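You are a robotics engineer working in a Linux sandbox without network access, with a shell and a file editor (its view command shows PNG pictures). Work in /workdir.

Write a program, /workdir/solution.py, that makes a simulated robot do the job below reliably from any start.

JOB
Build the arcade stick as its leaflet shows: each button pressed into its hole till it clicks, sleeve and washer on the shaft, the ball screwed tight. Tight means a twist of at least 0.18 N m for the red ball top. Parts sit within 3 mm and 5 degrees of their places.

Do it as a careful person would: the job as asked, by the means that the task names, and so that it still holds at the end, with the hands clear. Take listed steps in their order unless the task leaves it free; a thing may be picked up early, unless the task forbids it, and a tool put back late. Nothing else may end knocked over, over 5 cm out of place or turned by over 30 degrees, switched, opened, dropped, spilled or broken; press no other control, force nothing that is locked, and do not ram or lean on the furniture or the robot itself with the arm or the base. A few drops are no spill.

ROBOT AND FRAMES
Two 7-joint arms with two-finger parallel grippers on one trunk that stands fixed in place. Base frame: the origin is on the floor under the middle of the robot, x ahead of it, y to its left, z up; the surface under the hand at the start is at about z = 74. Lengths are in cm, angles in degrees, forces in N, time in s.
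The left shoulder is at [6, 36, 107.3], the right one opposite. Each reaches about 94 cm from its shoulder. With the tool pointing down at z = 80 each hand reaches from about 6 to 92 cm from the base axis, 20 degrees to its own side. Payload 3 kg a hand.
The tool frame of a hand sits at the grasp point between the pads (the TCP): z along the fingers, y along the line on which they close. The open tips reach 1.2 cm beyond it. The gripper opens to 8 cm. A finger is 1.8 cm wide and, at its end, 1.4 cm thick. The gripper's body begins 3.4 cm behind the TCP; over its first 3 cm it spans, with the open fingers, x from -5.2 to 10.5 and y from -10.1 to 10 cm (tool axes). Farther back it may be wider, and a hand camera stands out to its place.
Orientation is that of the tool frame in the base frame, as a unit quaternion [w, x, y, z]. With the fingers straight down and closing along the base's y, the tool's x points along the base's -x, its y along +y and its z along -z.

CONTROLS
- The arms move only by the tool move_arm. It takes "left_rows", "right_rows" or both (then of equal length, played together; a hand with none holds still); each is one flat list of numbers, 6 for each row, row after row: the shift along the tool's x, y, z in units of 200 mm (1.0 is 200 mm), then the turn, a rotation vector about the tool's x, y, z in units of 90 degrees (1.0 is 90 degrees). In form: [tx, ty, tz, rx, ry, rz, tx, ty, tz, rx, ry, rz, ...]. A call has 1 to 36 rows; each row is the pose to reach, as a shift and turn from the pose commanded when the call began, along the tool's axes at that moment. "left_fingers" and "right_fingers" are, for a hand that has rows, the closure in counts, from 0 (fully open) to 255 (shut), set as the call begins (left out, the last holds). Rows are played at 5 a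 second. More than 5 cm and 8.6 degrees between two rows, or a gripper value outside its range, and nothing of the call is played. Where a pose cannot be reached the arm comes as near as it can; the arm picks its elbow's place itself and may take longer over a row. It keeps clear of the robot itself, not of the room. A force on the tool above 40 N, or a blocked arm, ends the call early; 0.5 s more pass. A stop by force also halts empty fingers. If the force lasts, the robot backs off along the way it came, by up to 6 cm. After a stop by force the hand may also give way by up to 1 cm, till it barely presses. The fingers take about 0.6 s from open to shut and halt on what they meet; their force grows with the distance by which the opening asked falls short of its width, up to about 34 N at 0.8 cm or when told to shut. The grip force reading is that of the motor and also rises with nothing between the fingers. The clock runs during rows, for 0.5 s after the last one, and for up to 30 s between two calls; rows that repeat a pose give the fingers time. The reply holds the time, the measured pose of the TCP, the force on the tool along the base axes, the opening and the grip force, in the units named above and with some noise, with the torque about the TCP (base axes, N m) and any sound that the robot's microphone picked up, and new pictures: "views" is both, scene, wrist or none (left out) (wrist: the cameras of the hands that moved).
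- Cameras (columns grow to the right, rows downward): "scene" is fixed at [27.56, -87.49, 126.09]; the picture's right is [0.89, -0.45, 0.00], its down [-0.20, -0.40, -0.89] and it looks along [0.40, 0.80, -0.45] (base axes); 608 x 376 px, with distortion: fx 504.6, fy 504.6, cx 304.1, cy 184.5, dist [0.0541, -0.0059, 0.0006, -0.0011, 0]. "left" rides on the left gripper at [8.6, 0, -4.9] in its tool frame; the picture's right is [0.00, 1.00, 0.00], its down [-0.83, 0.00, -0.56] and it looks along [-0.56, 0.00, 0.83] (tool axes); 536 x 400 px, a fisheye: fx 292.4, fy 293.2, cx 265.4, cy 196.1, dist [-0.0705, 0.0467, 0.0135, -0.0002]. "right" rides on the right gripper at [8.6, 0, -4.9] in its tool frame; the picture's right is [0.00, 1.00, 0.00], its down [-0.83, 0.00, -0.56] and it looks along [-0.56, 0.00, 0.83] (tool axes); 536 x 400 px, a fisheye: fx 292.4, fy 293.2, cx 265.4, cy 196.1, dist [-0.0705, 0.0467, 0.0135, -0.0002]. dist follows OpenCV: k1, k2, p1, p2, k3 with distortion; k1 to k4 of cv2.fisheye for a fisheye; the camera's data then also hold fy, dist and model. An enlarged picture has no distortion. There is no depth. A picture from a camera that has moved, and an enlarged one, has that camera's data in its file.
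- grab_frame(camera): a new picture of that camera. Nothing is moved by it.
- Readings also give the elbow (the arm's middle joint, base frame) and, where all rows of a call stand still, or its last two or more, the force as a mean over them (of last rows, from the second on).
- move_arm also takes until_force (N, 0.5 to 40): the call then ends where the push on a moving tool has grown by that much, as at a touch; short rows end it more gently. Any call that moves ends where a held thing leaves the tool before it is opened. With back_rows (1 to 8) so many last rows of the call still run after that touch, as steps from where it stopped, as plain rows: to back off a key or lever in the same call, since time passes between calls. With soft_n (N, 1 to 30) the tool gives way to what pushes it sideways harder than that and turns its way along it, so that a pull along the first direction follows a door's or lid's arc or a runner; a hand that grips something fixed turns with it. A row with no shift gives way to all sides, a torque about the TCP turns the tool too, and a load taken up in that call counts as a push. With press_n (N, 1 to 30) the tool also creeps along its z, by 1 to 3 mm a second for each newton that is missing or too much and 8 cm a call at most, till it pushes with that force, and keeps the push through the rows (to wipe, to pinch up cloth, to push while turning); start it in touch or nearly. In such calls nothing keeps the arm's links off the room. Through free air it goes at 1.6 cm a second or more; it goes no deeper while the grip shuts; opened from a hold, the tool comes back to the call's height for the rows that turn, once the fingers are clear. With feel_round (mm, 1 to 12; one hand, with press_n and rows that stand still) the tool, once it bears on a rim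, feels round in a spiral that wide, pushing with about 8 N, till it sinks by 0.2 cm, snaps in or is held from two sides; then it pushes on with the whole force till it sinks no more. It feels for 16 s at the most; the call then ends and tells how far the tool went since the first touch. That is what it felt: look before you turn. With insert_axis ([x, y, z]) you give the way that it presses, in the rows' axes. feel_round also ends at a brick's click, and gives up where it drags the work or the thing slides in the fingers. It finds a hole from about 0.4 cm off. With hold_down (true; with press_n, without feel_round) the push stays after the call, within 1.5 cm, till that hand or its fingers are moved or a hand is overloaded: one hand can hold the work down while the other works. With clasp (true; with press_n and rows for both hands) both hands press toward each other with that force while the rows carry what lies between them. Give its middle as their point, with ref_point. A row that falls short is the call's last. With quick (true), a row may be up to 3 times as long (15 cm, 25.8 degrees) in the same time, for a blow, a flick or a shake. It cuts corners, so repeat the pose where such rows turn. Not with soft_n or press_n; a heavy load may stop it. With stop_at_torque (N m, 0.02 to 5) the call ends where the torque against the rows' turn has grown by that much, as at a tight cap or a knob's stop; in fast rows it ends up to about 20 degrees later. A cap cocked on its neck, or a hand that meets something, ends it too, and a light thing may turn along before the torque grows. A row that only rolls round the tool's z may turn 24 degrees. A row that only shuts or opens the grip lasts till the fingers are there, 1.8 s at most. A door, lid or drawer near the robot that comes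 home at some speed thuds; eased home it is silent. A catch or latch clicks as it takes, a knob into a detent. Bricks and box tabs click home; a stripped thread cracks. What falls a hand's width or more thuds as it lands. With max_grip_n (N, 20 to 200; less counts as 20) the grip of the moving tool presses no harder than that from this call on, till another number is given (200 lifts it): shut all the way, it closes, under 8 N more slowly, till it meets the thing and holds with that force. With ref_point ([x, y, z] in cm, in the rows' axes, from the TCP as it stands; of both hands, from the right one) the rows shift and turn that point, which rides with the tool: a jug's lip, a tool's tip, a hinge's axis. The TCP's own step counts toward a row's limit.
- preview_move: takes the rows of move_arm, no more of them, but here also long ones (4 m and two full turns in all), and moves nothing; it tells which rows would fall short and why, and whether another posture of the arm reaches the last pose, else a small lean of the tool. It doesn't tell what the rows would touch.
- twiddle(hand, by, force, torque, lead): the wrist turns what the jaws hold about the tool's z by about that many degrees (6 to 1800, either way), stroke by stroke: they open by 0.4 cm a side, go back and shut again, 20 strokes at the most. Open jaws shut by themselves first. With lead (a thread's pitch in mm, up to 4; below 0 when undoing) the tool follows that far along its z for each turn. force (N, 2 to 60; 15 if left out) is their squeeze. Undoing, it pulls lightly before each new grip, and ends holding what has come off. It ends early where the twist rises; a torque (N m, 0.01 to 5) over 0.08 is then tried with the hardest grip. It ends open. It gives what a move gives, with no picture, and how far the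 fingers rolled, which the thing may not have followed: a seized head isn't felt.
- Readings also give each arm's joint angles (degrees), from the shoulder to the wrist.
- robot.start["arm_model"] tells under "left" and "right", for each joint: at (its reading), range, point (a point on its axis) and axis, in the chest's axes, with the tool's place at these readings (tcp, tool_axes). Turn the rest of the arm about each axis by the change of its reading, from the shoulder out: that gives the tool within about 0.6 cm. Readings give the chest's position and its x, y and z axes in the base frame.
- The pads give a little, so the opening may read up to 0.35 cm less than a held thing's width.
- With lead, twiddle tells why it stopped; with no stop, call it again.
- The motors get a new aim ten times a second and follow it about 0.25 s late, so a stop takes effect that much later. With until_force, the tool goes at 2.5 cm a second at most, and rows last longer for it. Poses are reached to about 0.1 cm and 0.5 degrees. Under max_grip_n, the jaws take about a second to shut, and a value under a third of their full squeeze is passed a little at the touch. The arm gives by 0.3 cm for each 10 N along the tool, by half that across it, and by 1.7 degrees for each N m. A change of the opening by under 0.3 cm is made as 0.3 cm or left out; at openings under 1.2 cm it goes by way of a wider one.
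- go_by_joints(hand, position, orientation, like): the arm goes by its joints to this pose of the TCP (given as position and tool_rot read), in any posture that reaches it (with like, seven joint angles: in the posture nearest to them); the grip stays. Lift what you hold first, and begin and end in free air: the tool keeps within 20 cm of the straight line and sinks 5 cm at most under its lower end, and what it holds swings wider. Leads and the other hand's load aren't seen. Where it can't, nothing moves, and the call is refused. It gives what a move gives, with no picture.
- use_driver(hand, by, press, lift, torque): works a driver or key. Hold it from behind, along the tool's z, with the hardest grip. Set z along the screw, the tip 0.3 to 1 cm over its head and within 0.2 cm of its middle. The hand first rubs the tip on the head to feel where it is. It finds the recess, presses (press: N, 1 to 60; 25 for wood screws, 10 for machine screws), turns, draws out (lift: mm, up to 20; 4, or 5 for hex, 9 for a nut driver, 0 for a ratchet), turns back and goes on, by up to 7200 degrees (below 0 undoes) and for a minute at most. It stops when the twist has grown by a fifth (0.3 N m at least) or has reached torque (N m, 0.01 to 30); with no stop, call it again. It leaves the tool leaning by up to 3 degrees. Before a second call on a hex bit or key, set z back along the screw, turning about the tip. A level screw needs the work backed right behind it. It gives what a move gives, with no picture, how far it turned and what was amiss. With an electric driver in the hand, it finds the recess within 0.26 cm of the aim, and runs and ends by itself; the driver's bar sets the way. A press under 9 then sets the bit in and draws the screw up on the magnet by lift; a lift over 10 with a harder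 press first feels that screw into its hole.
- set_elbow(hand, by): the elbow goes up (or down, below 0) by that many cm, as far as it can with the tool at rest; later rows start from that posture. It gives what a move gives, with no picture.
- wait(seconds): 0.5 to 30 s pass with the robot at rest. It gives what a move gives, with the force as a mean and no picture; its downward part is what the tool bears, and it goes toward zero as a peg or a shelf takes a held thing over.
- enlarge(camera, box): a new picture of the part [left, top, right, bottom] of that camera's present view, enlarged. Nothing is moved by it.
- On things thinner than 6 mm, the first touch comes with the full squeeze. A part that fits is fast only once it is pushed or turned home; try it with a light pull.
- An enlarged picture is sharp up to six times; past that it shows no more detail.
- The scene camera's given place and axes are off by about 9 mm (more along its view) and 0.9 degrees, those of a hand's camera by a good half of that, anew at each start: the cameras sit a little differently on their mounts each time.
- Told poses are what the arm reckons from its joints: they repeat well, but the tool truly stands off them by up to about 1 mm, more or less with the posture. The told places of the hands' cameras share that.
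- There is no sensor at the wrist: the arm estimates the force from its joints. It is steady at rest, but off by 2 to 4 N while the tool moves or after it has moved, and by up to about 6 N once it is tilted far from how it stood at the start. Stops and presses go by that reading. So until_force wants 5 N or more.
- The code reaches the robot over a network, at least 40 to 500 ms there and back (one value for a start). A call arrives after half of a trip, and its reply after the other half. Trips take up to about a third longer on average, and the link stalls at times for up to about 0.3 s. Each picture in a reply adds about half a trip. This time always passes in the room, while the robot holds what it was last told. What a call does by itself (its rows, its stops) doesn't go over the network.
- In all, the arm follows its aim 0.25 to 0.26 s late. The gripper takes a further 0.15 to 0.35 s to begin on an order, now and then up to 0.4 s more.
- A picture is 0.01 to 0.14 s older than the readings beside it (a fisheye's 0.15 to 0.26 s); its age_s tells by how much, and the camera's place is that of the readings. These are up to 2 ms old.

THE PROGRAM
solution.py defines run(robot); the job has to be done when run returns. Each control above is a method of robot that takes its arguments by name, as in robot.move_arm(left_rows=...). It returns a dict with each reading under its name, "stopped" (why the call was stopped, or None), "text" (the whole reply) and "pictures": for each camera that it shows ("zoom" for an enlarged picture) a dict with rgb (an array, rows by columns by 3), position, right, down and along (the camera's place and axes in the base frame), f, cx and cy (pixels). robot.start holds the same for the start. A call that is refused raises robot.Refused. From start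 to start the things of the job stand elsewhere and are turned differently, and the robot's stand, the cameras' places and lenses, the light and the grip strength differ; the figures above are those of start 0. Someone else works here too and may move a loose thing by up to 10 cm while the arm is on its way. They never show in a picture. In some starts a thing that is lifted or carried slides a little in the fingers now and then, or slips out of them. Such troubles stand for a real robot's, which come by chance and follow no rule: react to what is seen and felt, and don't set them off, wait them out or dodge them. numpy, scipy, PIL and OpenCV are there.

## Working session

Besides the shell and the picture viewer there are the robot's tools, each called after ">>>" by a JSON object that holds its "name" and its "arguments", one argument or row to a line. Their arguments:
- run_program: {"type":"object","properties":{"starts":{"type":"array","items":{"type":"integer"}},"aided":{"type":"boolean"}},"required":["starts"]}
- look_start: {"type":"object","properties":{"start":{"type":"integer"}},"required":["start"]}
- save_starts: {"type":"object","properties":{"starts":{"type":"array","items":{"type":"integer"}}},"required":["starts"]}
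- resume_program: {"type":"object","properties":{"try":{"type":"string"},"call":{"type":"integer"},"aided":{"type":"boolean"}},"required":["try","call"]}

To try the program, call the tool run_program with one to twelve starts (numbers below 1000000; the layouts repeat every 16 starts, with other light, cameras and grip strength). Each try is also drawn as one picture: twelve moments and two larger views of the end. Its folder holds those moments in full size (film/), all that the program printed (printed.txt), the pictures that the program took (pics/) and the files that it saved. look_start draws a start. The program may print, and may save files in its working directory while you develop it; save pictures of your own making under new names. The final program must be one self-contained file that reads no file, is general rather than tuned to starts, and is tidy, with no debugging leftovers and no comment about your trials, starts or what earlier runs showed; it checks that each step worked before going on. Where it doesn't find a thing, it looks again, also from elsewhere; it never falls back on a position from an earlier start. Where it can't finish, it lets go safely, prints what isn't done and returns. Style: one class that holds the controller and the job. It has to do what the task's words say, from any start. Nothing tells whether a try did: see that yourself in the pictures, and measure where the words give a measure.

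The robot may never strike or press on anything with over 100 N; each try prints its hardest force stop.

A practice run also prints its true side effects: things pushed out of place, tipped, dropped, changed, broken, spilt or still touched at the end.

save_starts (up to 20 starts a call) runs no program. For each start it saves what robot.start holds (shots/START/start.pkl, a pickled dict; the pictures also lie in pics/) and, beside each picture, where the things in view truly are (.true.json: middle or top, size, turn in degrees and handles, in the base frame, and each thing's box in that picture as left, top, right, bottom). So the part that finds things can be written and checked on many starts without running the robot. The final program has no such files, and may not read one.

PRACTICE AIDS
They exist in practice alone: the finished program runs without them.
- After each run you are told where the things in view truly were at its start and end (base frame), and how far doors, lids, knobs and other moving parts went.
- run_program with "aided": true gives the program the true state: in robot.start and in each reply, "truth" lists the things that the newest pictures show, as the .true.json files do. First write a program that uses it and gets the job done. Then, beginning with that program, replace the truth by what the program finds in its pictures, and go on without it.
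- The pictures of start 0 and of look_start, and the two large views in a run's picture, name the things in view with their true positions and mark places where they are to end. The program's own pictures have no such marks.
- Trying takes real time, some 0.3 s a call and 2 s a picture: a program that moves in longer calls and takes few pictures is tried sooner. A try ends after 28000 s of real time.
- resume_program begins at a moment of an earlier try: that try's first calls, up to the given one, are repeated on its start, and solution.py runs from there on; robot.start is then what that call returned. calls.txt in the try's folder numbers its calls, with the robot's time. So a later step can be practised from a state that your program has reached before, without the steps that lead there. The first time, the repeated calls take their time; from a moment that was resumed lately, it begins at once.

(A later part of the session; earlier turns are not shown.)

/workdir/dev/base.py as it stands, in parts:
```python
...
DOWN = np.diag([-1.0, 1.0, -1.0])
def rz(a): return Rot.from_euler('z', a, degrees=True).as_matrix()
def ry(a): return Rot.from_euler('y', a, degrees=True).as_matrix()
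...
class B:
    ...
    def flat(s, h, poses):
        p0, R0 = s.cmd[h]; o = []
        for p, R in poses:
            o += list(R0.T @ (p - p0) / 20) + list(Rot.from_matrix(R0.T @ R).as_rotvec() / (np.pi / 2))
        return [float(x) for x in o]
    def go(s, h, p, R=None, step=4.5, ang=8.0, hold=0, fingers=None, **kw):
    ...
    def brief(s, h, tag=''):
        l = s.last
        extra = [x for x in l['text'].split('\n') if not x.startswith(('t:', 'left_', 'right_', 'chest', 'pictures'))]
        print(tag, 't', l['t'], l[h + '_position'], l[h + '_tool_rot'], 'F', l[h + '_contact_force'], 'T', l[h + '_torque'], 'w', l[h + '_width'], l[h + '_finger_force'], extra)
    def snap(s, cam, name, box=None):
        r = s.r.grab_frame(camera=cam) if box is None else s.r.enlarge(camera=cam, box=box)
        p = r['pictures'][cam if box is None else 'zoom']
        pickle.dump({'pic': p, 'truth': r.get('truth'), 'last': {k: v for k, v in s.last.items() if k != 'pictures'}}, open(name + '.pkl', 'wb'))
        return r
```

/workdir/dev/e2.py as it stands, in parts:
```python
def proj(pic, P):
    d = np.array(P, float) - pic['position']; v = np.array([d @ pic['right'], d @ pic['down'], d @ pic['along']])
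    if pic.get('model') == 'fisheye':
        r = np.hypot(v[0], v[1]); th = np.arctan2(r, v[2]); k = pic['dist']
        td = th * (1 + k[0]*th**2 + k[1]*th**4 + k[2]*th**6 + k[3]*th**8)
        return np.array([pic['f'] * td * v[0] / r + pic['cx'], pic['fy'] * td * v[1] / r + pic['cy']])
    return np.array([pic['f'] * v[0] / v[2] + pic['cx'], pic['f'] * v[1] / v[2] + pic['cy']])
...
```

View /workdir/pics/m0.png

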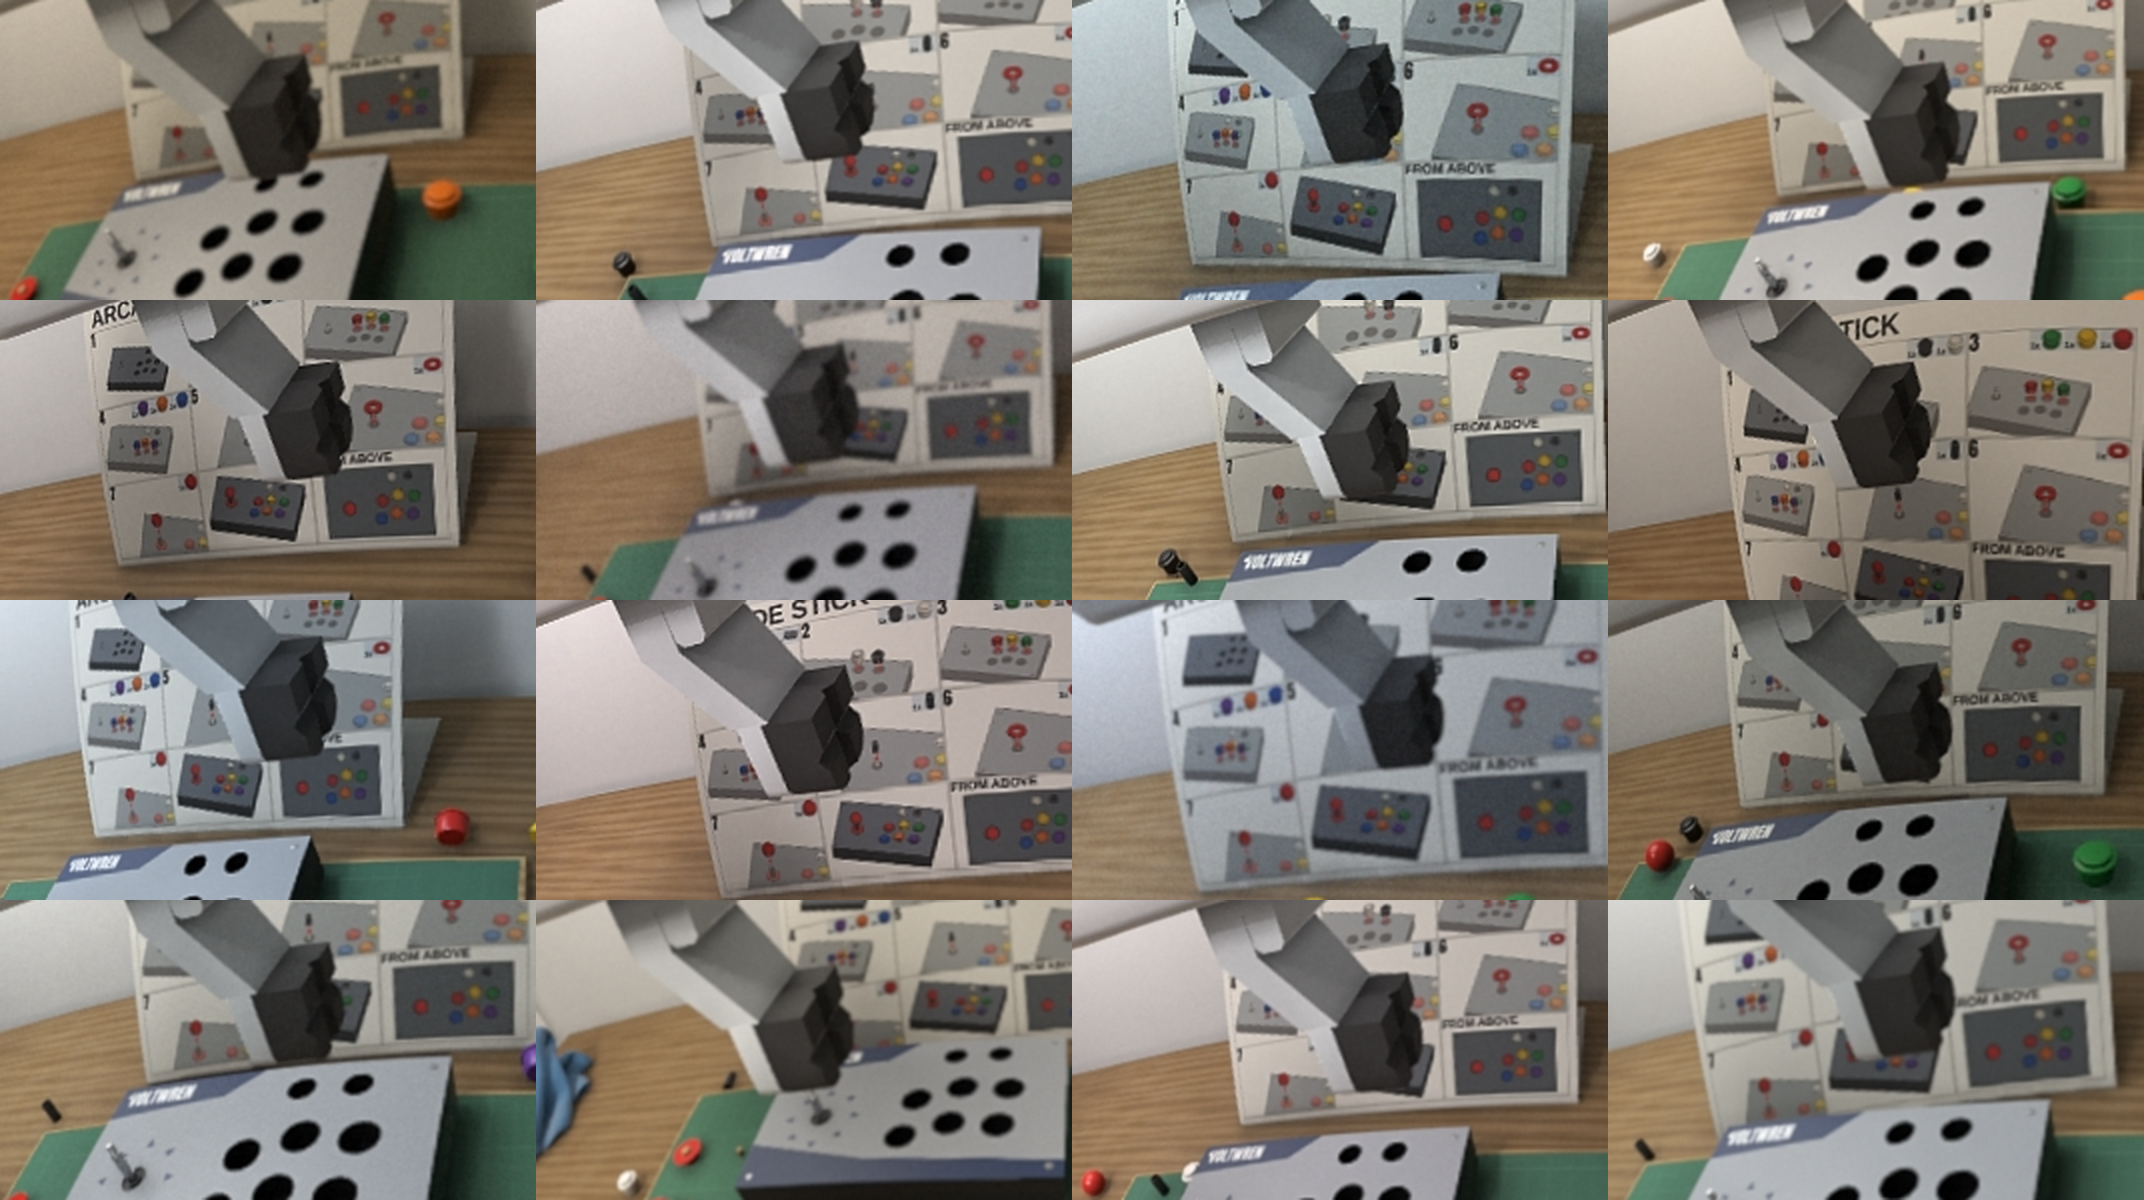

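>>> {"name": "run_program", "arguments": {
  "starts": [3],
  "aided": true
}}

```text
start 3: the program ran to its end; ended at 58 s after 47 calls; force stops 0; side effects: none; picture: runs/004_start3/film.png
truly, at the start (base frame, cm): shaft sleeve middle [66.2, 40.4, 74.6], turned -180.0 degrees; red dust washer middle [71.5, 34.0, 76.5], turned -90.0 degrees; red arcade button middle [57.6, -19.9, 75.3], turned -46.0 degrees; yellow arcade button middle [85.3, 6.5, 75.3], turned 102.0 degrees; green arcade button middle [85.4, -9.8, 75.3], turned -23.0 degrees; blue arcade button middle [65.1, -30.2, 75.6], turned -3.0 degrees; orange arcade button middle [70.3, -16.8, 76.5], turned -5.0 degrees; purple arcade button middle [58.9, -26.2, 75.3], turned 158.0 degrees; white arcade button middle [81.6, 43.6, 75.3], turned -140.0 degrees; black arcade button middle [68.3, 43.4, 75.3], turned -143.0 degrees; red ball top middle [53.3, 27.5, 75.7], turned -91.0 degrees; arcade stick case middle [72.0, 6.0, 79.5], turned -90.0 degrees; arcade stick board middle [72.0, 6.0, 75.4], turned -90.0 degrees
truly, at the end (base frame, cm): shaft sleeve middle [66.2, 40.4, 74.6], turned -180.0 degrees; red dust washer middle [71.5, 34.0, 76.5], turned -90.0 degrees; red arcade button middle [57.6, -19.9, 75.3], turned -46.0 degrees; yellow arcade button middle [85.3, 6.5, 75.3], turned 102.0 degrees; green arcade button middle [85.4, -9.8, 75.3], turned -23.0 degrees; orange arcade button middle [70.3, -16.8, 76.5], turned -5.0 degrees; white arcade button middle [81.6, 43.6, 75.3], turned -140.0 degrees; black arcade button middle [68.3, 43.4, 75.3], turned -143.0 degrees; red ball top middle [53.3, 27.5, 75.7], turned -91.0 degrees; arcade stick case middle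 [72.0, 6.0, 79.5], turned -90.0 degrees; arcade stick board middle [72.0, 6.0, 75.4], turned -90.0 degrees
blue t 4.4 [65.85, -30.17, 82.34] [-0.001, 0.0, 1.0, 0.0] F [0.7, 1.0, -0.1] T [-0.05, 0.01, -0.04] w 8.0 0.0 ["right joints allow a turn about the tool's z of: [150.0, -250.0]"]
red t 11.3 [50.22, -19.86, 84.79] [0.216, 0.001, 0.976, -0.001] F [1.9, -0.3, 0.8] T [0.22, 0.22, 0.18] w 8.0 0.0 ["right joints allow a turn about the tool's z of: [10.0, -310.0]"]
ball t 16.0 [54.03, 27.41, 82.48] [0.0, 0.0, 1.0, 0.0] F [-0.6, 1.3, 1.0] T [-0.04, 0.09, 0.04] w 8.0 0.1 ["left joints allow a turn about the tool's z of: [260.0, -150.0]"]
ball2 t 22.5 [53.42, 26.73, 82.43] [-0.001, 0.642, 0.767, 0.0] F [-1.4, -0.4, -0.3] T [0.08, 0.05, -0.05] w 8.0 0.1 ["left joints allow a turn about the tool's z of: [180.0, -230.0]"]
sleeve t 29.1 [66.95, 40.34, 81.36] [0.0, 0.0, 1.0, 0.001] F [-0.8, 0.7, 0.0] T [0.0, 0.06, 0.02] w 8.0 0.0 ["left joints allow a turn about the tool's z of: [240.0, -160.0]"]
washer t 34.4 [64.22, 33.96, 86.06] [0.216, 0.002, 0.976, 0.0] F [1.6, 0.6, -0.5] T [-0.04, 0.32, -0.03] w 8.0 0.0 ["left joints allow a turn about the tool's z of: [270.0, -170.0]"]
shaft t 40.1 [63.64, 14.03, 91.52] [0.216, 0.002, 0.976, -0.001] F [-0.3, 1.3, -0.5] T [-0.23, 0.02, -0.12] w 8.0 0.0 ["left joints allow a turn about the tool's z of: [280.0, -140.0]"]
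 t 49.1 [60.02, -10.03, 111.94] [-0.268, 0.655, -0.652, -0.271] F [0.7, 0.2, -1.3] T [0.07, 0.19, 0.14] w 8.0 0.1 ["right joints allow a turn about the tool's z of: [210.0, -100.0]"]
 t 52.7 [60.05, 21.97, 99.98] [-0.002, 0.71, 0.705, 0.001] F [0.0, 2.3, -0.8] T [-0.37, 0.06, 0.03] w 8.0 0.1 ["left joints allow a turn about the tool's z of: [130.0, -190.0]"]
 t 55.3 [60.06, 21.98, 99.98] [-0.001, 0.708, 0.706, 0.0] F [-0.1, 2.4, -0.9] T [-0.37, 0.05, 0.02] w 3.33 0.0 ["left joints allow a turn about the tool's z of: [130.0, -190.0]"]
 t 57.7 [60.06, 21.98, 99.98] [-0.001, 0.708, 0.706, 0.0] F [0.0, 2.4, -0.8] T [-0.38, 0.05, 0.02] w 0.0 29.1 ["left joints allow a turn about the tool's z of: [130.0, -190.0]"]
```

```bash
cd /workdir; cat > dev/mont.py <<'EOF'
import sys, pickle, numpy as np
from PIL import Image, ImageDraw
out, cols, size = sys.argv[1], int(sys.argv[2]), int(sys.argv[3]); fs = sys.argv[4:]
ims = []
for f in fs:
    im = Image.fromarray(pickle.load(open(f,'rb'))['pic']['rgb']) if f.endswith('.pkl') else Image.open(f).convert('RGB')
    k = size / max(im.size); im = im.resize((int(im.size[0]*k), int(im.size[1]*k)), Image.LANCZOS)
    ImageDraw.Draw(im).text((3,3), '/'.join(f.split('/')[-3:]).replace('/pics',''), fill=(255,255,0)); ims.append(im)
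h = max(i.size[1] for i in ims)
W = Image.new('RGB', (cols*size, h*((len(ims)+cols-1)//cols)))
for i, im in enumerate(ims): W.paste(im, ((i%cols)*size, (i//cols)*h))
W.save(out)
EOF
R=runs/004_start3; python3 dev/mont.py pics/m0.png 4 500 $R/{bluez,redz,ballz,ball2z,sleevez,washerz,shaftz,shut,grip0z,grip1z,grip2z,grip3z}.pkl
```

```text
(no output)
```

View /workdir/pics/m0.png

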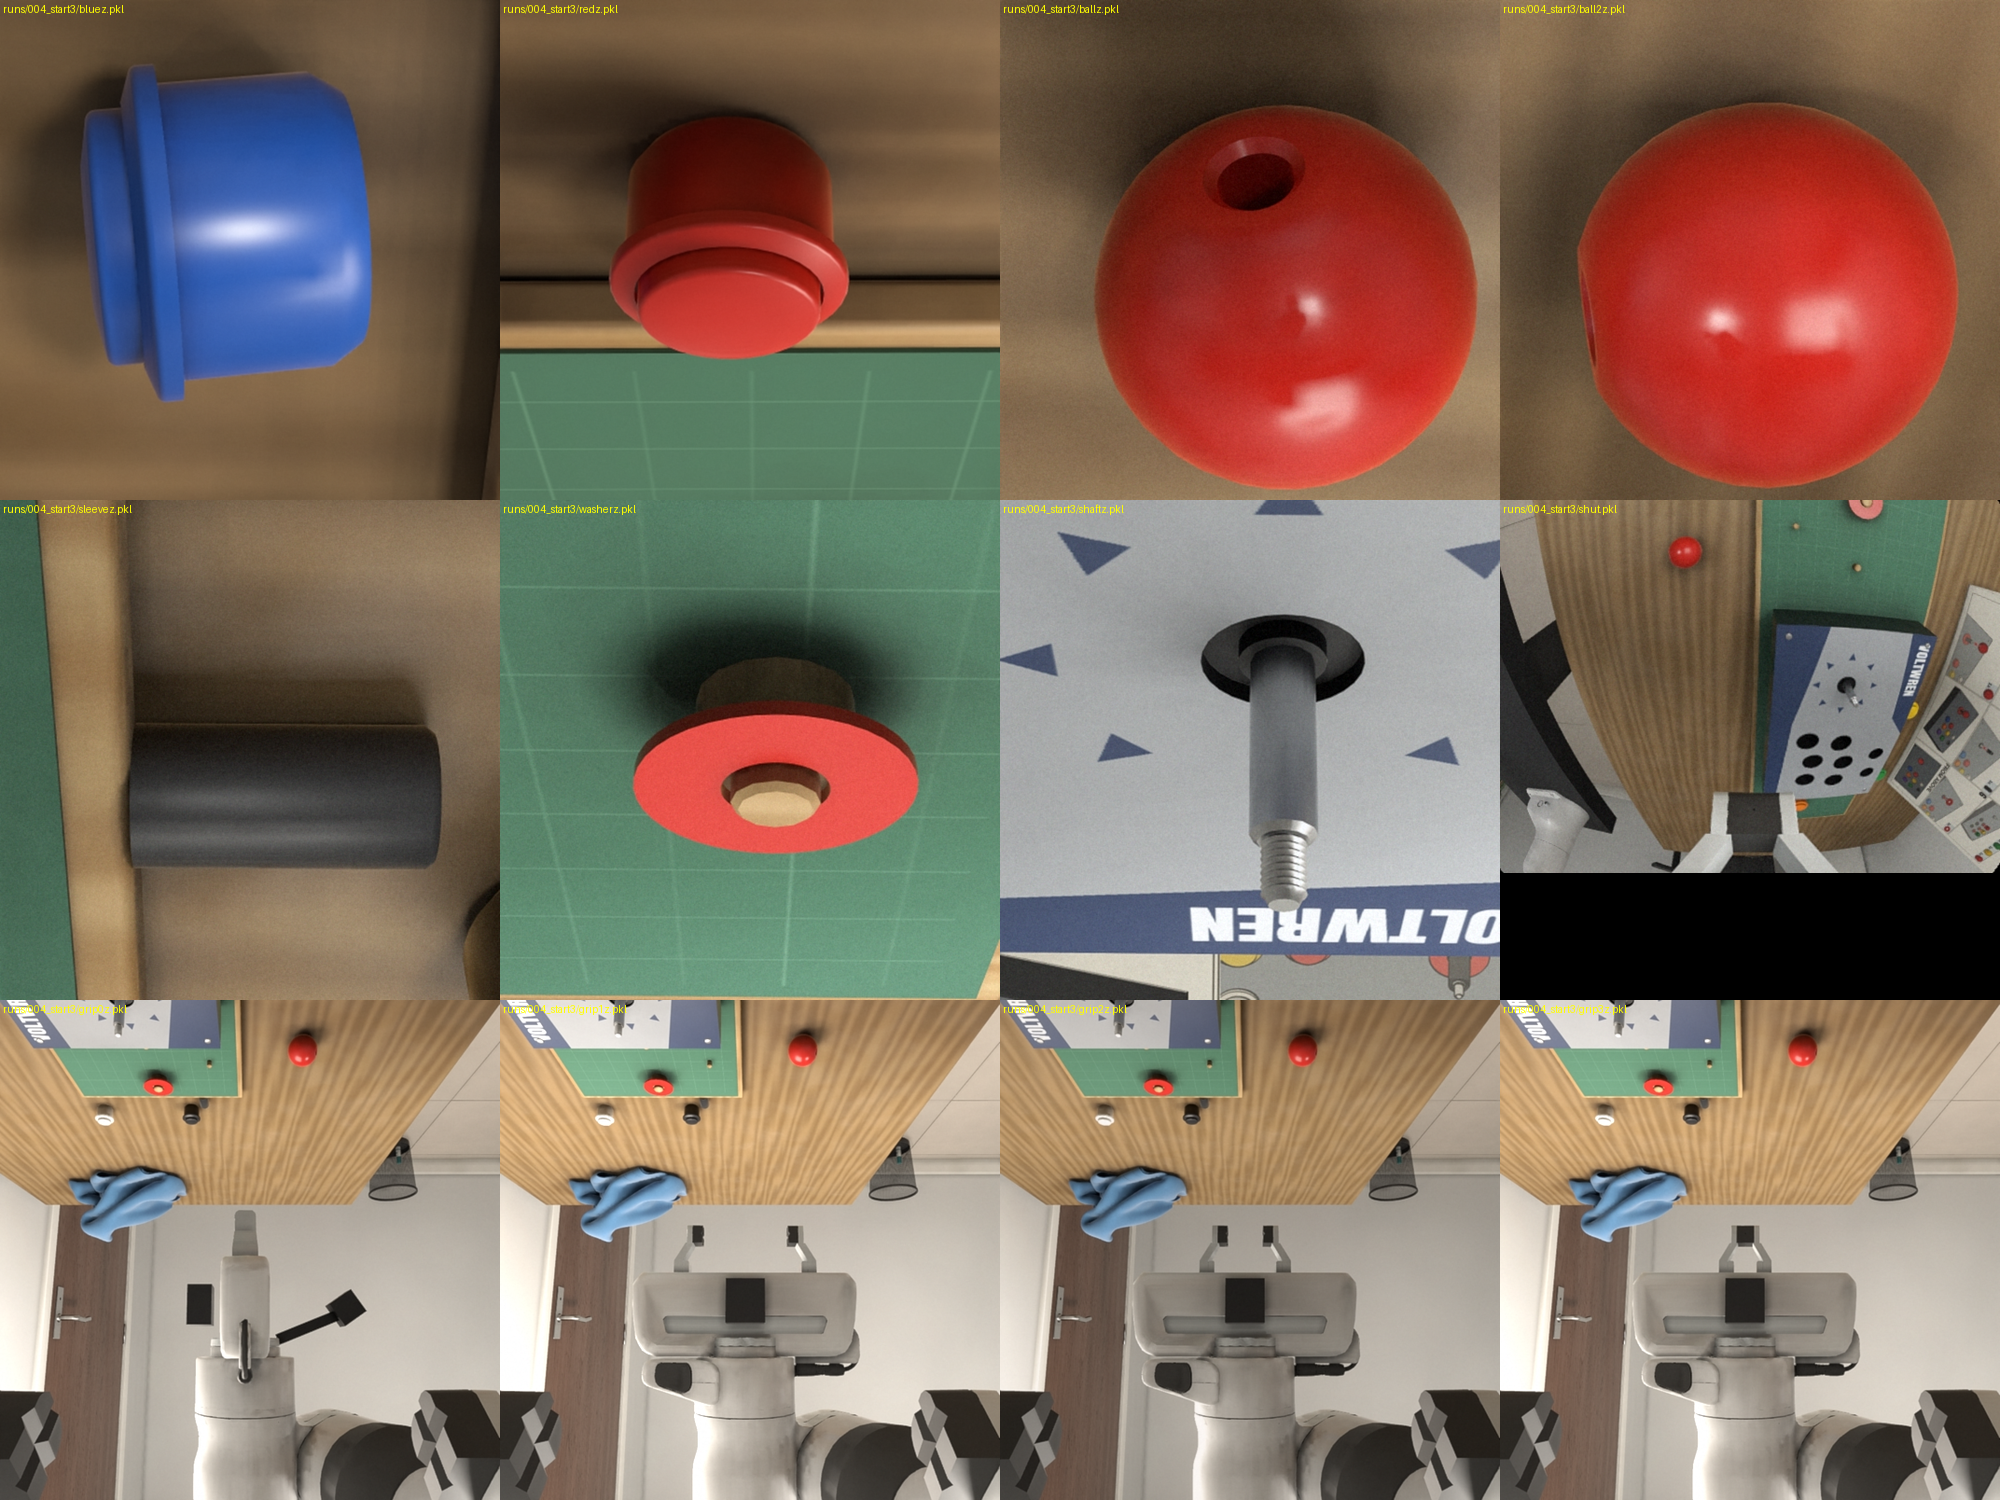

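```bash
cd /workdir; cat > dev/geo.py <<'EOF'
import numpy as np, cv2, pickle
from scipy.spatial.transform import Rotation as Rot
def q2m(q): return Rot.from_quat([q[1], q[2], q[3], q[0]]).as_matrix()
def proj(pic, P):
    d = np.array(P, float) - pic['position']; x, y, z = d @ pic['right'], d @ pic['down'], d @ pic['along']
    if pic.get('model') == 'fisheye':
        r = np.hypot(x, y)+1e-12; th = np.arctan2(r, z); k = pic['dist']
        td = th * (1 + k[0]*th**2 + k[1]*th**4 + k[2]*th**6 + k[3]*th**8)
        return np.stack([pic['f'] * td * x / r + pic['cx'], pic['fy'] * td * y / r + pic['cy']], -1)
    return np.stack([pic['f'] * x / z + pic['cx'], pic['f'] * y / z + pic['cy']], -1)
def ortho(pic, o, a, b, ra, rb, k):
    A, Bb = np.meshgrid(np.arange(ra[0], ra[1], 1/k), np.arange(rb[0], rb[1], 1/k))
    uv = proj(pic, o + A[..., None]*a + Bb[..., None]*b).astype(np.float32)
    return cv2.remap(pic['rgb'], uv[..., 0], uv[..., 1], cv2.INTER_CUBIC)
def grid(im, ra, rb, k, st):
    im = im.copy(); o = im.copy()
    for v in np.arange(np.ceil(ra[0]/st)*st, ra[1], st):
        x = int(round((v-ra[0])*k)); cv2.line(o, (x,0),(x,im.shape[0]),(0,255,255),1); cv2.putText(im, '%g'%round(v,2), (x+1,12), 0, 0.4, (255,0,0)); cv2.putText(o, '%g'%round(v,2), (x+1,12), 0, 0.4, (255,0,0))
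    for v in np.arange(np.ceil(rb[0]/st)*st, rb[1], st):
        y = int(round((v-rb[0])*k)); cv2.line(o, (0,y),(im.shape[1],y),(0,255,255),1); cv2.putText(im, '%g'%round(v,2), (1,y-1), 0, 0.4, (255,0,0)); cv2.putText(o, '%g'%round(v,2), (1,y-1), 0, 0.4, (255,0,0))
    return cv2.addWeighted(im, 0.7, o, 0.3, 0)
EOF
python3 - <<'EOF'
import sys; sys.path.insert(0,'dev')
from geo import *
ims=[]
for n,ax in (('grip0z',0),('grip2z',1)):
    d=pickle.load(open(f'runs/004_start3/{n}.pkl','rb')); p=np.array(d['last']['left_position']); R=q2m(d['last']['left_tool_rot'])
    print(d['pic']['position'], p, R.round(2))
    ims.append(grid(ortho(d['pic'],p,R[:,ax],R[:,2],(-14,14),(-24,4),32),(-14,14),(-24,4),32,2))
cv2.imwrite('pics/m0.png',np.hstack(ims)[...,::-1])
EOF
```

```text
[ 60.05 -19.52 109.36] [60.04 21.98 99.97] [[-1.  0. -0.]
 [ 0.  1. -0.]
 [-0. -0. -1.]]
[ 60.04 -19.52 109.37] [60.06 21.98 99.98] [[ 0.  1. -0.]
 [ 1. -0.  0.]
 [ 0. -0. -1.]]
```

View /workdir/pics/m0.png

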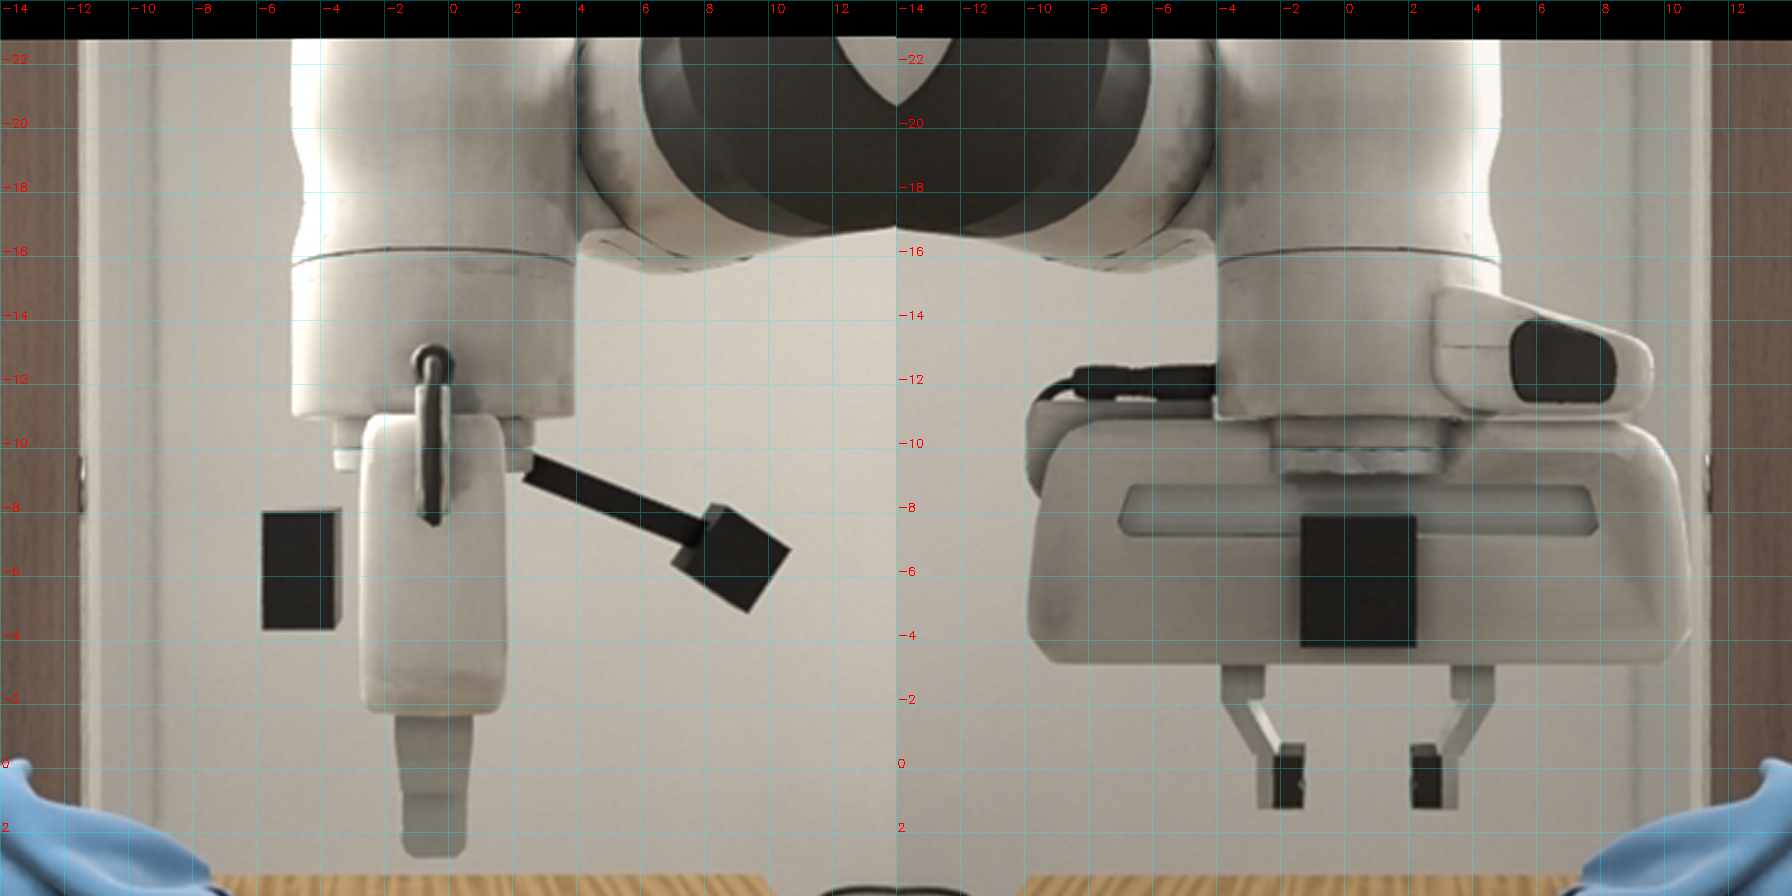

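```bash
cd /workdir; cat > dev/e3.py <<'EOF'
def proj(pic, P):
    d = np.array(P, float) - pic['position']; v = np.array([d @ pic['right'], d @ pic['down'], d @ pic['along']])
    if pic.get('model') == 'fisheye':
        r = np.hypot(v[0], v[1]); th = np.arctan2(r, v[2]); k = pic['dist']
        td = th * (1 + k[0]*th**2 + k[1]*th**4 + k[2]*th**6 + k[3]*th**8)
        return np.array([pic['f'] * td * v[0] / r + pic['cx'], pic['fy'] * td * v[1] / r + pic['cy']])
    return np.array([pic['f'] * v[0] / v[2] + pic['cx'], pic['f'] * v[1] / v[2] + pic['cy']])
def run(robot):
    b = B(robot)
    T = {t['name']: t for t in robot.start['truth']}
    c = np.array(T['arcade stick case']['centre'])
    def close(h, P, name, R=DOWN, dist=14, half=50):
        P = np.array(P, float)
        along = R @ np.array([-0.56, 0, 0.83]); cam = P - along * dist
        p = cam - R @ np.array([8.6, 0, -4.9])
        q = b.cmd[h][0].copy(); q[2] = max(q[2], 92)
        b.go(h, q); b.go(h, [p[0], p[1], max(92, p[2])], R); b.go(h, p, R, hold=2); b.brief(h, name)
        pic = b.r.grab_frame(camera=h)['pictures'][h] if name.endswith('0') else None
        if pic: pickle.dump({'pic': pic}, open(name + 'f.pkl', 'wb'))
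        b.snap(h, name + 'z', [268 - half, 200 - half, 268 + half, 200 + half])
    b.go('left', [40, 50, 105], DOWN)
    for tgt, R in (([91.8, -20, 76], DOWN), ([91.8, -20, 76], ry(-30) @ DOWN), ([60, -20, 76], rz(170) @ DOWN), ([60, -20, 76], rz(-170) @ DOWN)):
        r = robot.preview_move(right_rows=b.flat('right', [(np.array(tgt) + [0, 0, 10], R), (np.array(tgt), R)]))
        print({k: v for k, v in r.items() if k not in ('truth', 'pictures')})
    P = c + [0, -6, 0.7]
    for i, (yaw, tilt, d) in enumerate([(0, 0, 25), (0, 30, 25), (60, 0, 25), (120, 0, 25), (-60, 0, 25), (-60, 20, 18), (0, -20, 25)]):
        close('right', P, 'r%d' % i, rz(yaw) @ ry(tilt) @ DOWN, d, int(292 * 9 / d))
    P = c + [-1, 8, 2.5]
    for i, (yaw, tilt, d) in enumerate([(0, -20, 20), (90, -20, 20), (0, 30, 20)]):
        close('right', P, 's%d' % i, rz(yaw) @ ry(tilt) @ DOWN, d, 45)
    close('right', T['red arcade button']['centre'], 'ba', ry(-20) @ DOWN, 18, 45)
    close('right', T['red arcade button']['centre'], 'bb', rz(90) @ ry(-20) @ DOWN, 18, 45)
    close('right', T['blue arcade button']['centre'], 'bc', DOWN, 18, 45)
    close('right', T['blue arcade button']['centre'], 'bd', rz(90) @ DOWN, 18, 45)
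    close('right', c + [10, 0, 0], 'w0', ry(25) @ DOWN, 40, 190)
    b.go('right', [40, -50, 105], DOWN)
    P = c + [0, -6, 0.7]
    for i, (yaw, tilt, d) in enumerate([(0, 0, 25), (0, 30, 25), (-60, 0, 25), (-120, 0, 25), (40, 0, 25)]):
        close('left', P, 'l%d' % i, rz(yaw) @ ry(tilt) @ DOWN, d, int(292 * 9 / d))
    for n, k in (('white arcade button', 'wh'), ('black arcade button', 'bk'), ('shaft sleeve', 'sl'), ('red dust washer', 'wa'), ('red ball top', 'bl')):
        close('left', T[n]['centre'], k + 'a', rz(0) @ ry(-15) @ DOWN, 18, 45)
        close('left', T[n]['centre'], k + 'b', rz(-80) @ ry(10) @ DOWN, 15, 50)
EOF
cat dev/base.py dev/e3.py > solution.py
```

```text
(no output)
```

>>> {"name": "run_program", "arguments": {
  "starts": [1],
  "aided": true
}}

```text
start 1: the program ran to its end; ended at 182 s after 132 calls; force stops 0; side effects: none; picture: runs/005_start1/film.png
truly, at the start (base frame, cm): shaft sleeve middle [69.0, 23.7, 76.6], turned 162.0 degrees; red dust washer middle [61.5, 24.0, 76.5], turned -90.0 degrees; red arcade button middle [66.7, -24.9, 76.5], turned -77.0 degrees; yellow arcade button middle [63.1, -41.2, 75.3], turned -24.0 degrees; green arcade button middle [47.0, -36.9, 75.3], turned -1.0 degrees; blue arcade button middle [76.7, -27.9, 75.6], turned -77.0 degrees; orange arcade button middle [48.6, -27.3, 75.3], turned 99.0 degrees; purple arcade button middle [44.7, -4.3, 75.3], turned 98.0 degrees; white arcade button middle [47.8, 19.4, 75.3], turned 51.0 degrees; black arcade button middle [75.2, 30.8, 75.3], turned -26.0 degrees; red ball top middle [63.2, 32.2, 75.7], turned -103.0 degrees; arcade stick case middle [62.0, -4.0, 79.5], turned -90.0 degrees; arcade stick board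 middle [62.0, -4.0, 75.4], turned -90.0 degrees; arcade stick leaflet middle [88.0, -2.4, 87.3], turned -87.0 degrees
truly, at the end (base frame, cm): shaft sleeve middle [69.0, 23.7, 76.6], turned 162.0 degrees; red dust washer middle [61.5, 24.0, 76.5], turned -90.0 degrees; red arcade button middle [66.7, -24.9, 76.5], turned -77.0 degrees; yellow arcade button middle [63.1, -41.2, 75.3], turned -24.0 degrees; green arcade button middle [47.0, -36.9, 75.3], turned -1.0 degrees; blue arcade button middle [76.7, -27.9, 75.6], turned -77.0 degrees; orange arcade button middle [48.6, -27.3, 75.3], turned 99.0 degrees; purple arcade button middle [44.7, -4.3, 75.3], turned 98.0 degrees; white arcade button middle [47.8, 19.4, 75.3], turned 51.0 degrees; black arcade button middle [75.2, 30.8, 75.3], turned -26.0 degrees; red ball top middle [63.2, 32.2, 75.7], turned -103.0 degrees; arcade stick case middle [62.0, -4.0, 79.5], turned -90.0 degrees; arcade stick board middle [62.0, -4.0, 75.4], turned -90.0 degrees; arcade stick leaflet middle [88.0, -2.4, 87.3], turned -87.0 degrees
] [-0.196, 0.0, 0.981, 0.0] F [-1.7, -0.1, -0.8] T [0.26, -0.12, -0.01] w 8.0 0.0 ["left joints allow a turn about the tool's z of: [250.0, -80.0]"]
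l2 t 107.4 [57.04, -5.22, 95.13] [0.055, 0.499, 0.864, 0.031] F [-0.1, -0.7, -0.5] T [0.14, -0.01, 0.09] w 8.0 0.0 ["left joints allow a turn about the tool's z of: [220.0, -140.0]"]
l3 t 112.2 [62.41, -5.24, 95.79] [0.034, 0.865, 0.498, 0.056] F [0.3, 0.7, 0.3] T [0.01, 0.16, 0.03] w 8.0 0.0 ["left joints allow a turn about the tool's z of: [150.0, -200.0]"]
l4 t 120.3 [55.63, -13.36, 94.91] [0.064, -0.341, 0.938, -0.022] F [-1.0, 0.6, -0.7] T [0.16, 0.07, 0.05] w 8.0 0.0 ["left joints allow a turn about the tool's z of: [320.0, -30.0]"]
wha t 126.6 [43.24, 19.51, 81.74] [0.196, 0.001, 0.981, 0.0] F [0.2, 0.7, -0.8] T [0.09, 0.19, 0.11] w 8.0 0.1 ["left joints allow a turn about the tool's z of: [360.0, 0.0]"]
whb t 133.9 [47.7, 18.07, 80.4] [-0.016, 0.636, 0.765, 0.099] F [-0.8, 1.1, -0.5] T [0.07, 0.0, 0.11] w 8.0 0.1 ["left joints allow a turn about the tool's z of: [200.0, -210.0]"]
bka t 139.9 [70.38, 30.91, 85.37] [0.195, 0.0, 0.981, -0.001] F [0.3, 0.3, -0.8] T [0.05, 0.17, 0.11] w 8.0 0.0 ["left joints allow a turn about the tool's z of: [260.0, -160.0]"]
bkb t 146.0 [74.86, 29.45, 84.01] [-0.017, 0.634, 0.767, 0.1] F [0.0, 2.3, 1.0] T [-0.02, 0.04, 0.13] w 8.0 0.0 ["left joints allow a turn about the tool's z of: [170.0, -210.0]"]
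sla t 152.0 [64.07, 23.81, 85.77] [0.197, 0.003, 0.98, 0.001] F [0.1, 1.3, -0.9] T [0.06, 0.12, 0.08] w 8.0 0.1 ["left joints allow a turn about the tool's z of: [270.0, -150.0]"]
slb t 157.8 [68.56, 22.38, 84.46] [-0.017, 0.635, 0.766, 0.1] F [0.5, 1.5, -0.5] T [0.02, 0.11, 0.09] w 8.0 0.0 ["left joints allow a turn about the tool's z of: [180.0, -210.0]"]
waa t 163.7 [56.61, 24.16, 84.73] [0.195, 0.003, 0.981, 0.002] F [-0.1, 0.8, -0.4] T [-0.04, 0.02, 0.1] w 8.0 0.1 ["left joints allow a turn about the tool's z of: [290.0, -160.0]"]
wab t 169.7 [61.07, 22.69, 83.35] [-0.018, 0.636, 0.765, 0.098] F [-0.1, -0.6, -1.0] T [0.17, -0.1, 0.26] w 8.0 0.1 ["left joints allow a turn about the tool's z of: [190.0, -220.0]"]
bla t 175.5 [58.41, 32.34, 84.15] [0.195, 0.001, 0.981, 0.001] F [0.7, 1.2, -0.8] T [0.18, 0.2, -0.04] w 8.0 0.1 ["left joints allow a turn about the tool's z of: [280.0, -170.0]"]
blb t 181.2 [62.89, 30.86, 82.78] [-0.018, 0.635, 0.766, 0.098] F [-0.4, 1.3, 0.7] T [0.11, -0.04, 0.23] w 8.0 0.1 ["left joints allow a turn about the tool's z of: [180.0, -230.0]"]
```

```bash
cd /workdir; head -8 runs/005_start1/printed.txt
```

```text
{'stopped': None, 'text': 'right hand would fall short: row 1, 2 (row 1: the arm is stretched; short by 7.4 cm and 0.0 degrees; no clear posture reaches the last pose from here)', 'right hand would fall short': 'row 1, 2 (row 1: the arm is stretched; short by 7.4 cm and 0.0 degrees; no clear posture reaches the last pose from here)'}
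{'stopped': None, 'text': 'every row is in reach', 'every row is in reach': ''}
{'stopped': None, 'text': 'every row is in reach', 'every row is in reach': ''}
{'stopped': None, 'text': 'right hand would fall short: row 1, 2 (row 1: joint 7 at its end (1 is at the shoulder); short by 3.2 cm and 22.0 degrees; another posture of the arm reaches the last pose)', 'right hand would fall short': 'row 1, 2 (row 1: joint 7 at its end (1 is at the shoulder); short by 3.2 cm and 22.0 degrees; another posture of the arm reaches the last pose)'}
r0 t 7.7 [56.57, -10.04, 96.03] [0.0, 0.0, 1.0, 0.0] F [0.1, 2.2, -1.5] T [-0.31, 0.0, -0.15] w 8.0 0.0 ["right joints allow a turn about the tool's z of: [90.0, -270.0]"]
r1 t 12.1 [65.22, -10.03, 96.65] [-0.259, 0.002, 0.966, 0.0] F [-1.8, -0.5, 0.4] T [0.21, -0.25, 0.05] w 8.0 0.0 ["right joints allow a turn about the tool's z of: [100.0, -250.0]"]
r2 t 17.0 [59.26, -14.7, 96.06] [0.001, -0.499, 0.867, 0.0] F [-0.4, 0.9, 0.3] T [-0.02, -0.01, -0.04] w 8.0 0.0 ["right joints allow a turn about the tool's z of: [160.0, -180.0]"]
r3 t 21.9 [64.7, -14.7, 96.01] [0.002, 0.865, -0.502, 0.0] F [-1.7, -0.5, -0.5] T [-0.15, -0.16, -0.09] w 8.0 0.1 ["right joints allow a turn about the tool's z of: [220.0, -140.0]"]
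```

```bash
cd /workdir; sed -n 9,24p runs/005_start1/printed.txt; R=runs/005_start1; python3 dev/mont.py pics/m0.png 6 340 $R/{r0,r1,r2,r3,r4,r5,r6,s0,s1,s2,ba,bb,bc,bd,w0,l0,l1,l2,l3,l4,wha,whb,bka,bkb,sla,slb,waa,wab,bla,blb}z.pkl
```

```text
r4 t 30.4 [59.26, -5.35, 96.04] [-0.002, 0.499, 0.866, 0.001] F [0.1, 0.5, -0.9] T [-0.18, 0.11, -0.12] w 8.0 0.1 ["right joints allow a turn about the tool's z of: [30.0, -330.0]"]
r5 t 34.3 [63.0, -11.78, 90.11] [-0.151, 0.493, 0.852, 0.087] F [-0.2, -0.1, 0.9] T [-0.05, -0.09, -0.08] w 8.0 0.1 ["right joints allow a turn about the tool's z of: [60.0, -320.0]"]
r6 t 39.4 [51.46, -9.98, 93.22] [0.173, 0.0, 0.985, -0.001] F [-0.3, -0.4, -0.5] T [-0.1, 0.0, -0.04] w 8.0 0.0 ["right joints allow a turn about the tool's z of: [60.0, -270.0]"]
s0 t 43.4 [54.49, 3.99, 92.05] [0.174, 0.0, 0.985, -0.001] F [0.1, 0.1, 0.1] T [-0.19, 0.01, -0.1] w 8.0 0.0 ["right joints allow a turn about the tool's z of: [110.0, -290.0]"]
s1 t 49.3 [61.01, -2.47, 92.16] [0.124, -0.695, 0.698, 0.123] F [-0.8, 0.0, 2.2] T [-0.15, -0.12, -0.24] w 8.0 0.0 ["right joints allow a turn about the tool's z of: [200.0, -180.0]"]
s2 t 55.9 [64.39, 3.9, 93.37] [-0.258, 0.001, 0.966, 0.0] F [-0.9, -0.8, -0.8] T [0.06, -0.18, -0.02] w 8.0 0.0 ["right joints allow a turn about the tool's z of: [0.0, 0.0]"]
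ba t 61.6 [61.87, -24.92, 85.4] [0.173, 0.001, 0.985, 0.001] F [0.2, 1.5, -0.7] T [-0.25, 0.08, -0.07] w 8.0 0.0 ["right joints allow a turn about the tool's z of: [160.0, -270.0]"]
bb t 67.6 [66.61, -29.74, 85.43] [0.123, -0.696, 0.697, 0.123] F [-0.6, 1.6, 0.0] T [-0.09, -0.22, -0.07] w 8.0 0.0 ["right joints allow a turn about the tool's z of: [230.0, -150.0]"]
bc t 73.7 [75.2, -27.9, 85.63] [0.001, 0.001, 1.0, 0.0] F [-1.3, 0.8, -0.8] T [-0.2, -0.09, -0.01] w 8.0 0.0 ["right joints allow a turn about the tool's z of: [130.0, -240.0]"]
bd t 79.6 [76.66, -29.41, 85.64] [0.0, 0.707, -0.707, 0.0] F [-0.8, 0.4, -0.3] T [-0.12, -0.02, -0.08] w 8.0 0.0 ["right joints allow a turn about the tool's z of: [220.0, -150.0]"]
w0 t 85.1 [73.03, -12.15, 104.87] [-0.155, -0.251, 0.956, 0.0] F [-1.0, -1.0, -1.4] T [0.03, -0.23, 0.02] w 8.0 0.1 ["right joints allow a turn about the tool's z of: [130.0, -200.0]"]
l0 t 97.4 [56.59, -10.07, 96.08] [0.0, -0.001, 1.0, 0.0] F [-1.1, -0.5, -0.5] T [0.17, 0.04, 0.06] w 8.0 0.2 ["left joints allow a turn about the tool's z of: [280.0, -80.0]"]
l1 t 102.2 [62.87, -9.93, 96.46] [-0.196, 0.0, 0.981, 0.0] F [-1.7, -0.1, -0.8] T [0.26, -0.12, -0.01] w 8.0 0.0 ["left joints allow a turn about the tool's z of: [250.0, -80.0]"]
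l2 t 107.4 [57.04, -5.22, 95.13] [0.055, 0.499, 0.864, 0.031] F [-0.1, -0.7, -0.5] T [0.14, -0.01, 0.09] w 8.0 0.0 ["left joints allow a turn about the tool's z of: [220.0, -140.0]"]
l3 t 112.2 [62.41, -5.24, 95.79] [0.034, 0.865, 0.498, 0.056] F [0.3, 0.7, 0.3] T [0.01, 0.16, 0.03] w 8.0 0.0 ["left joints allow a turn about the tool's z of: [150.0, -200.0]"]
l4 t 120.3 [55.63, -13.36, 94.91] [0.064, -0.341, 0.938, -0.022] F [-1.0, 0.6, -0.7] T [0.16, 0.07, 0.05] w 8.0 0.0 ["left joints allow a turn about the tool's z of: [320.0, -30.0]"]
```

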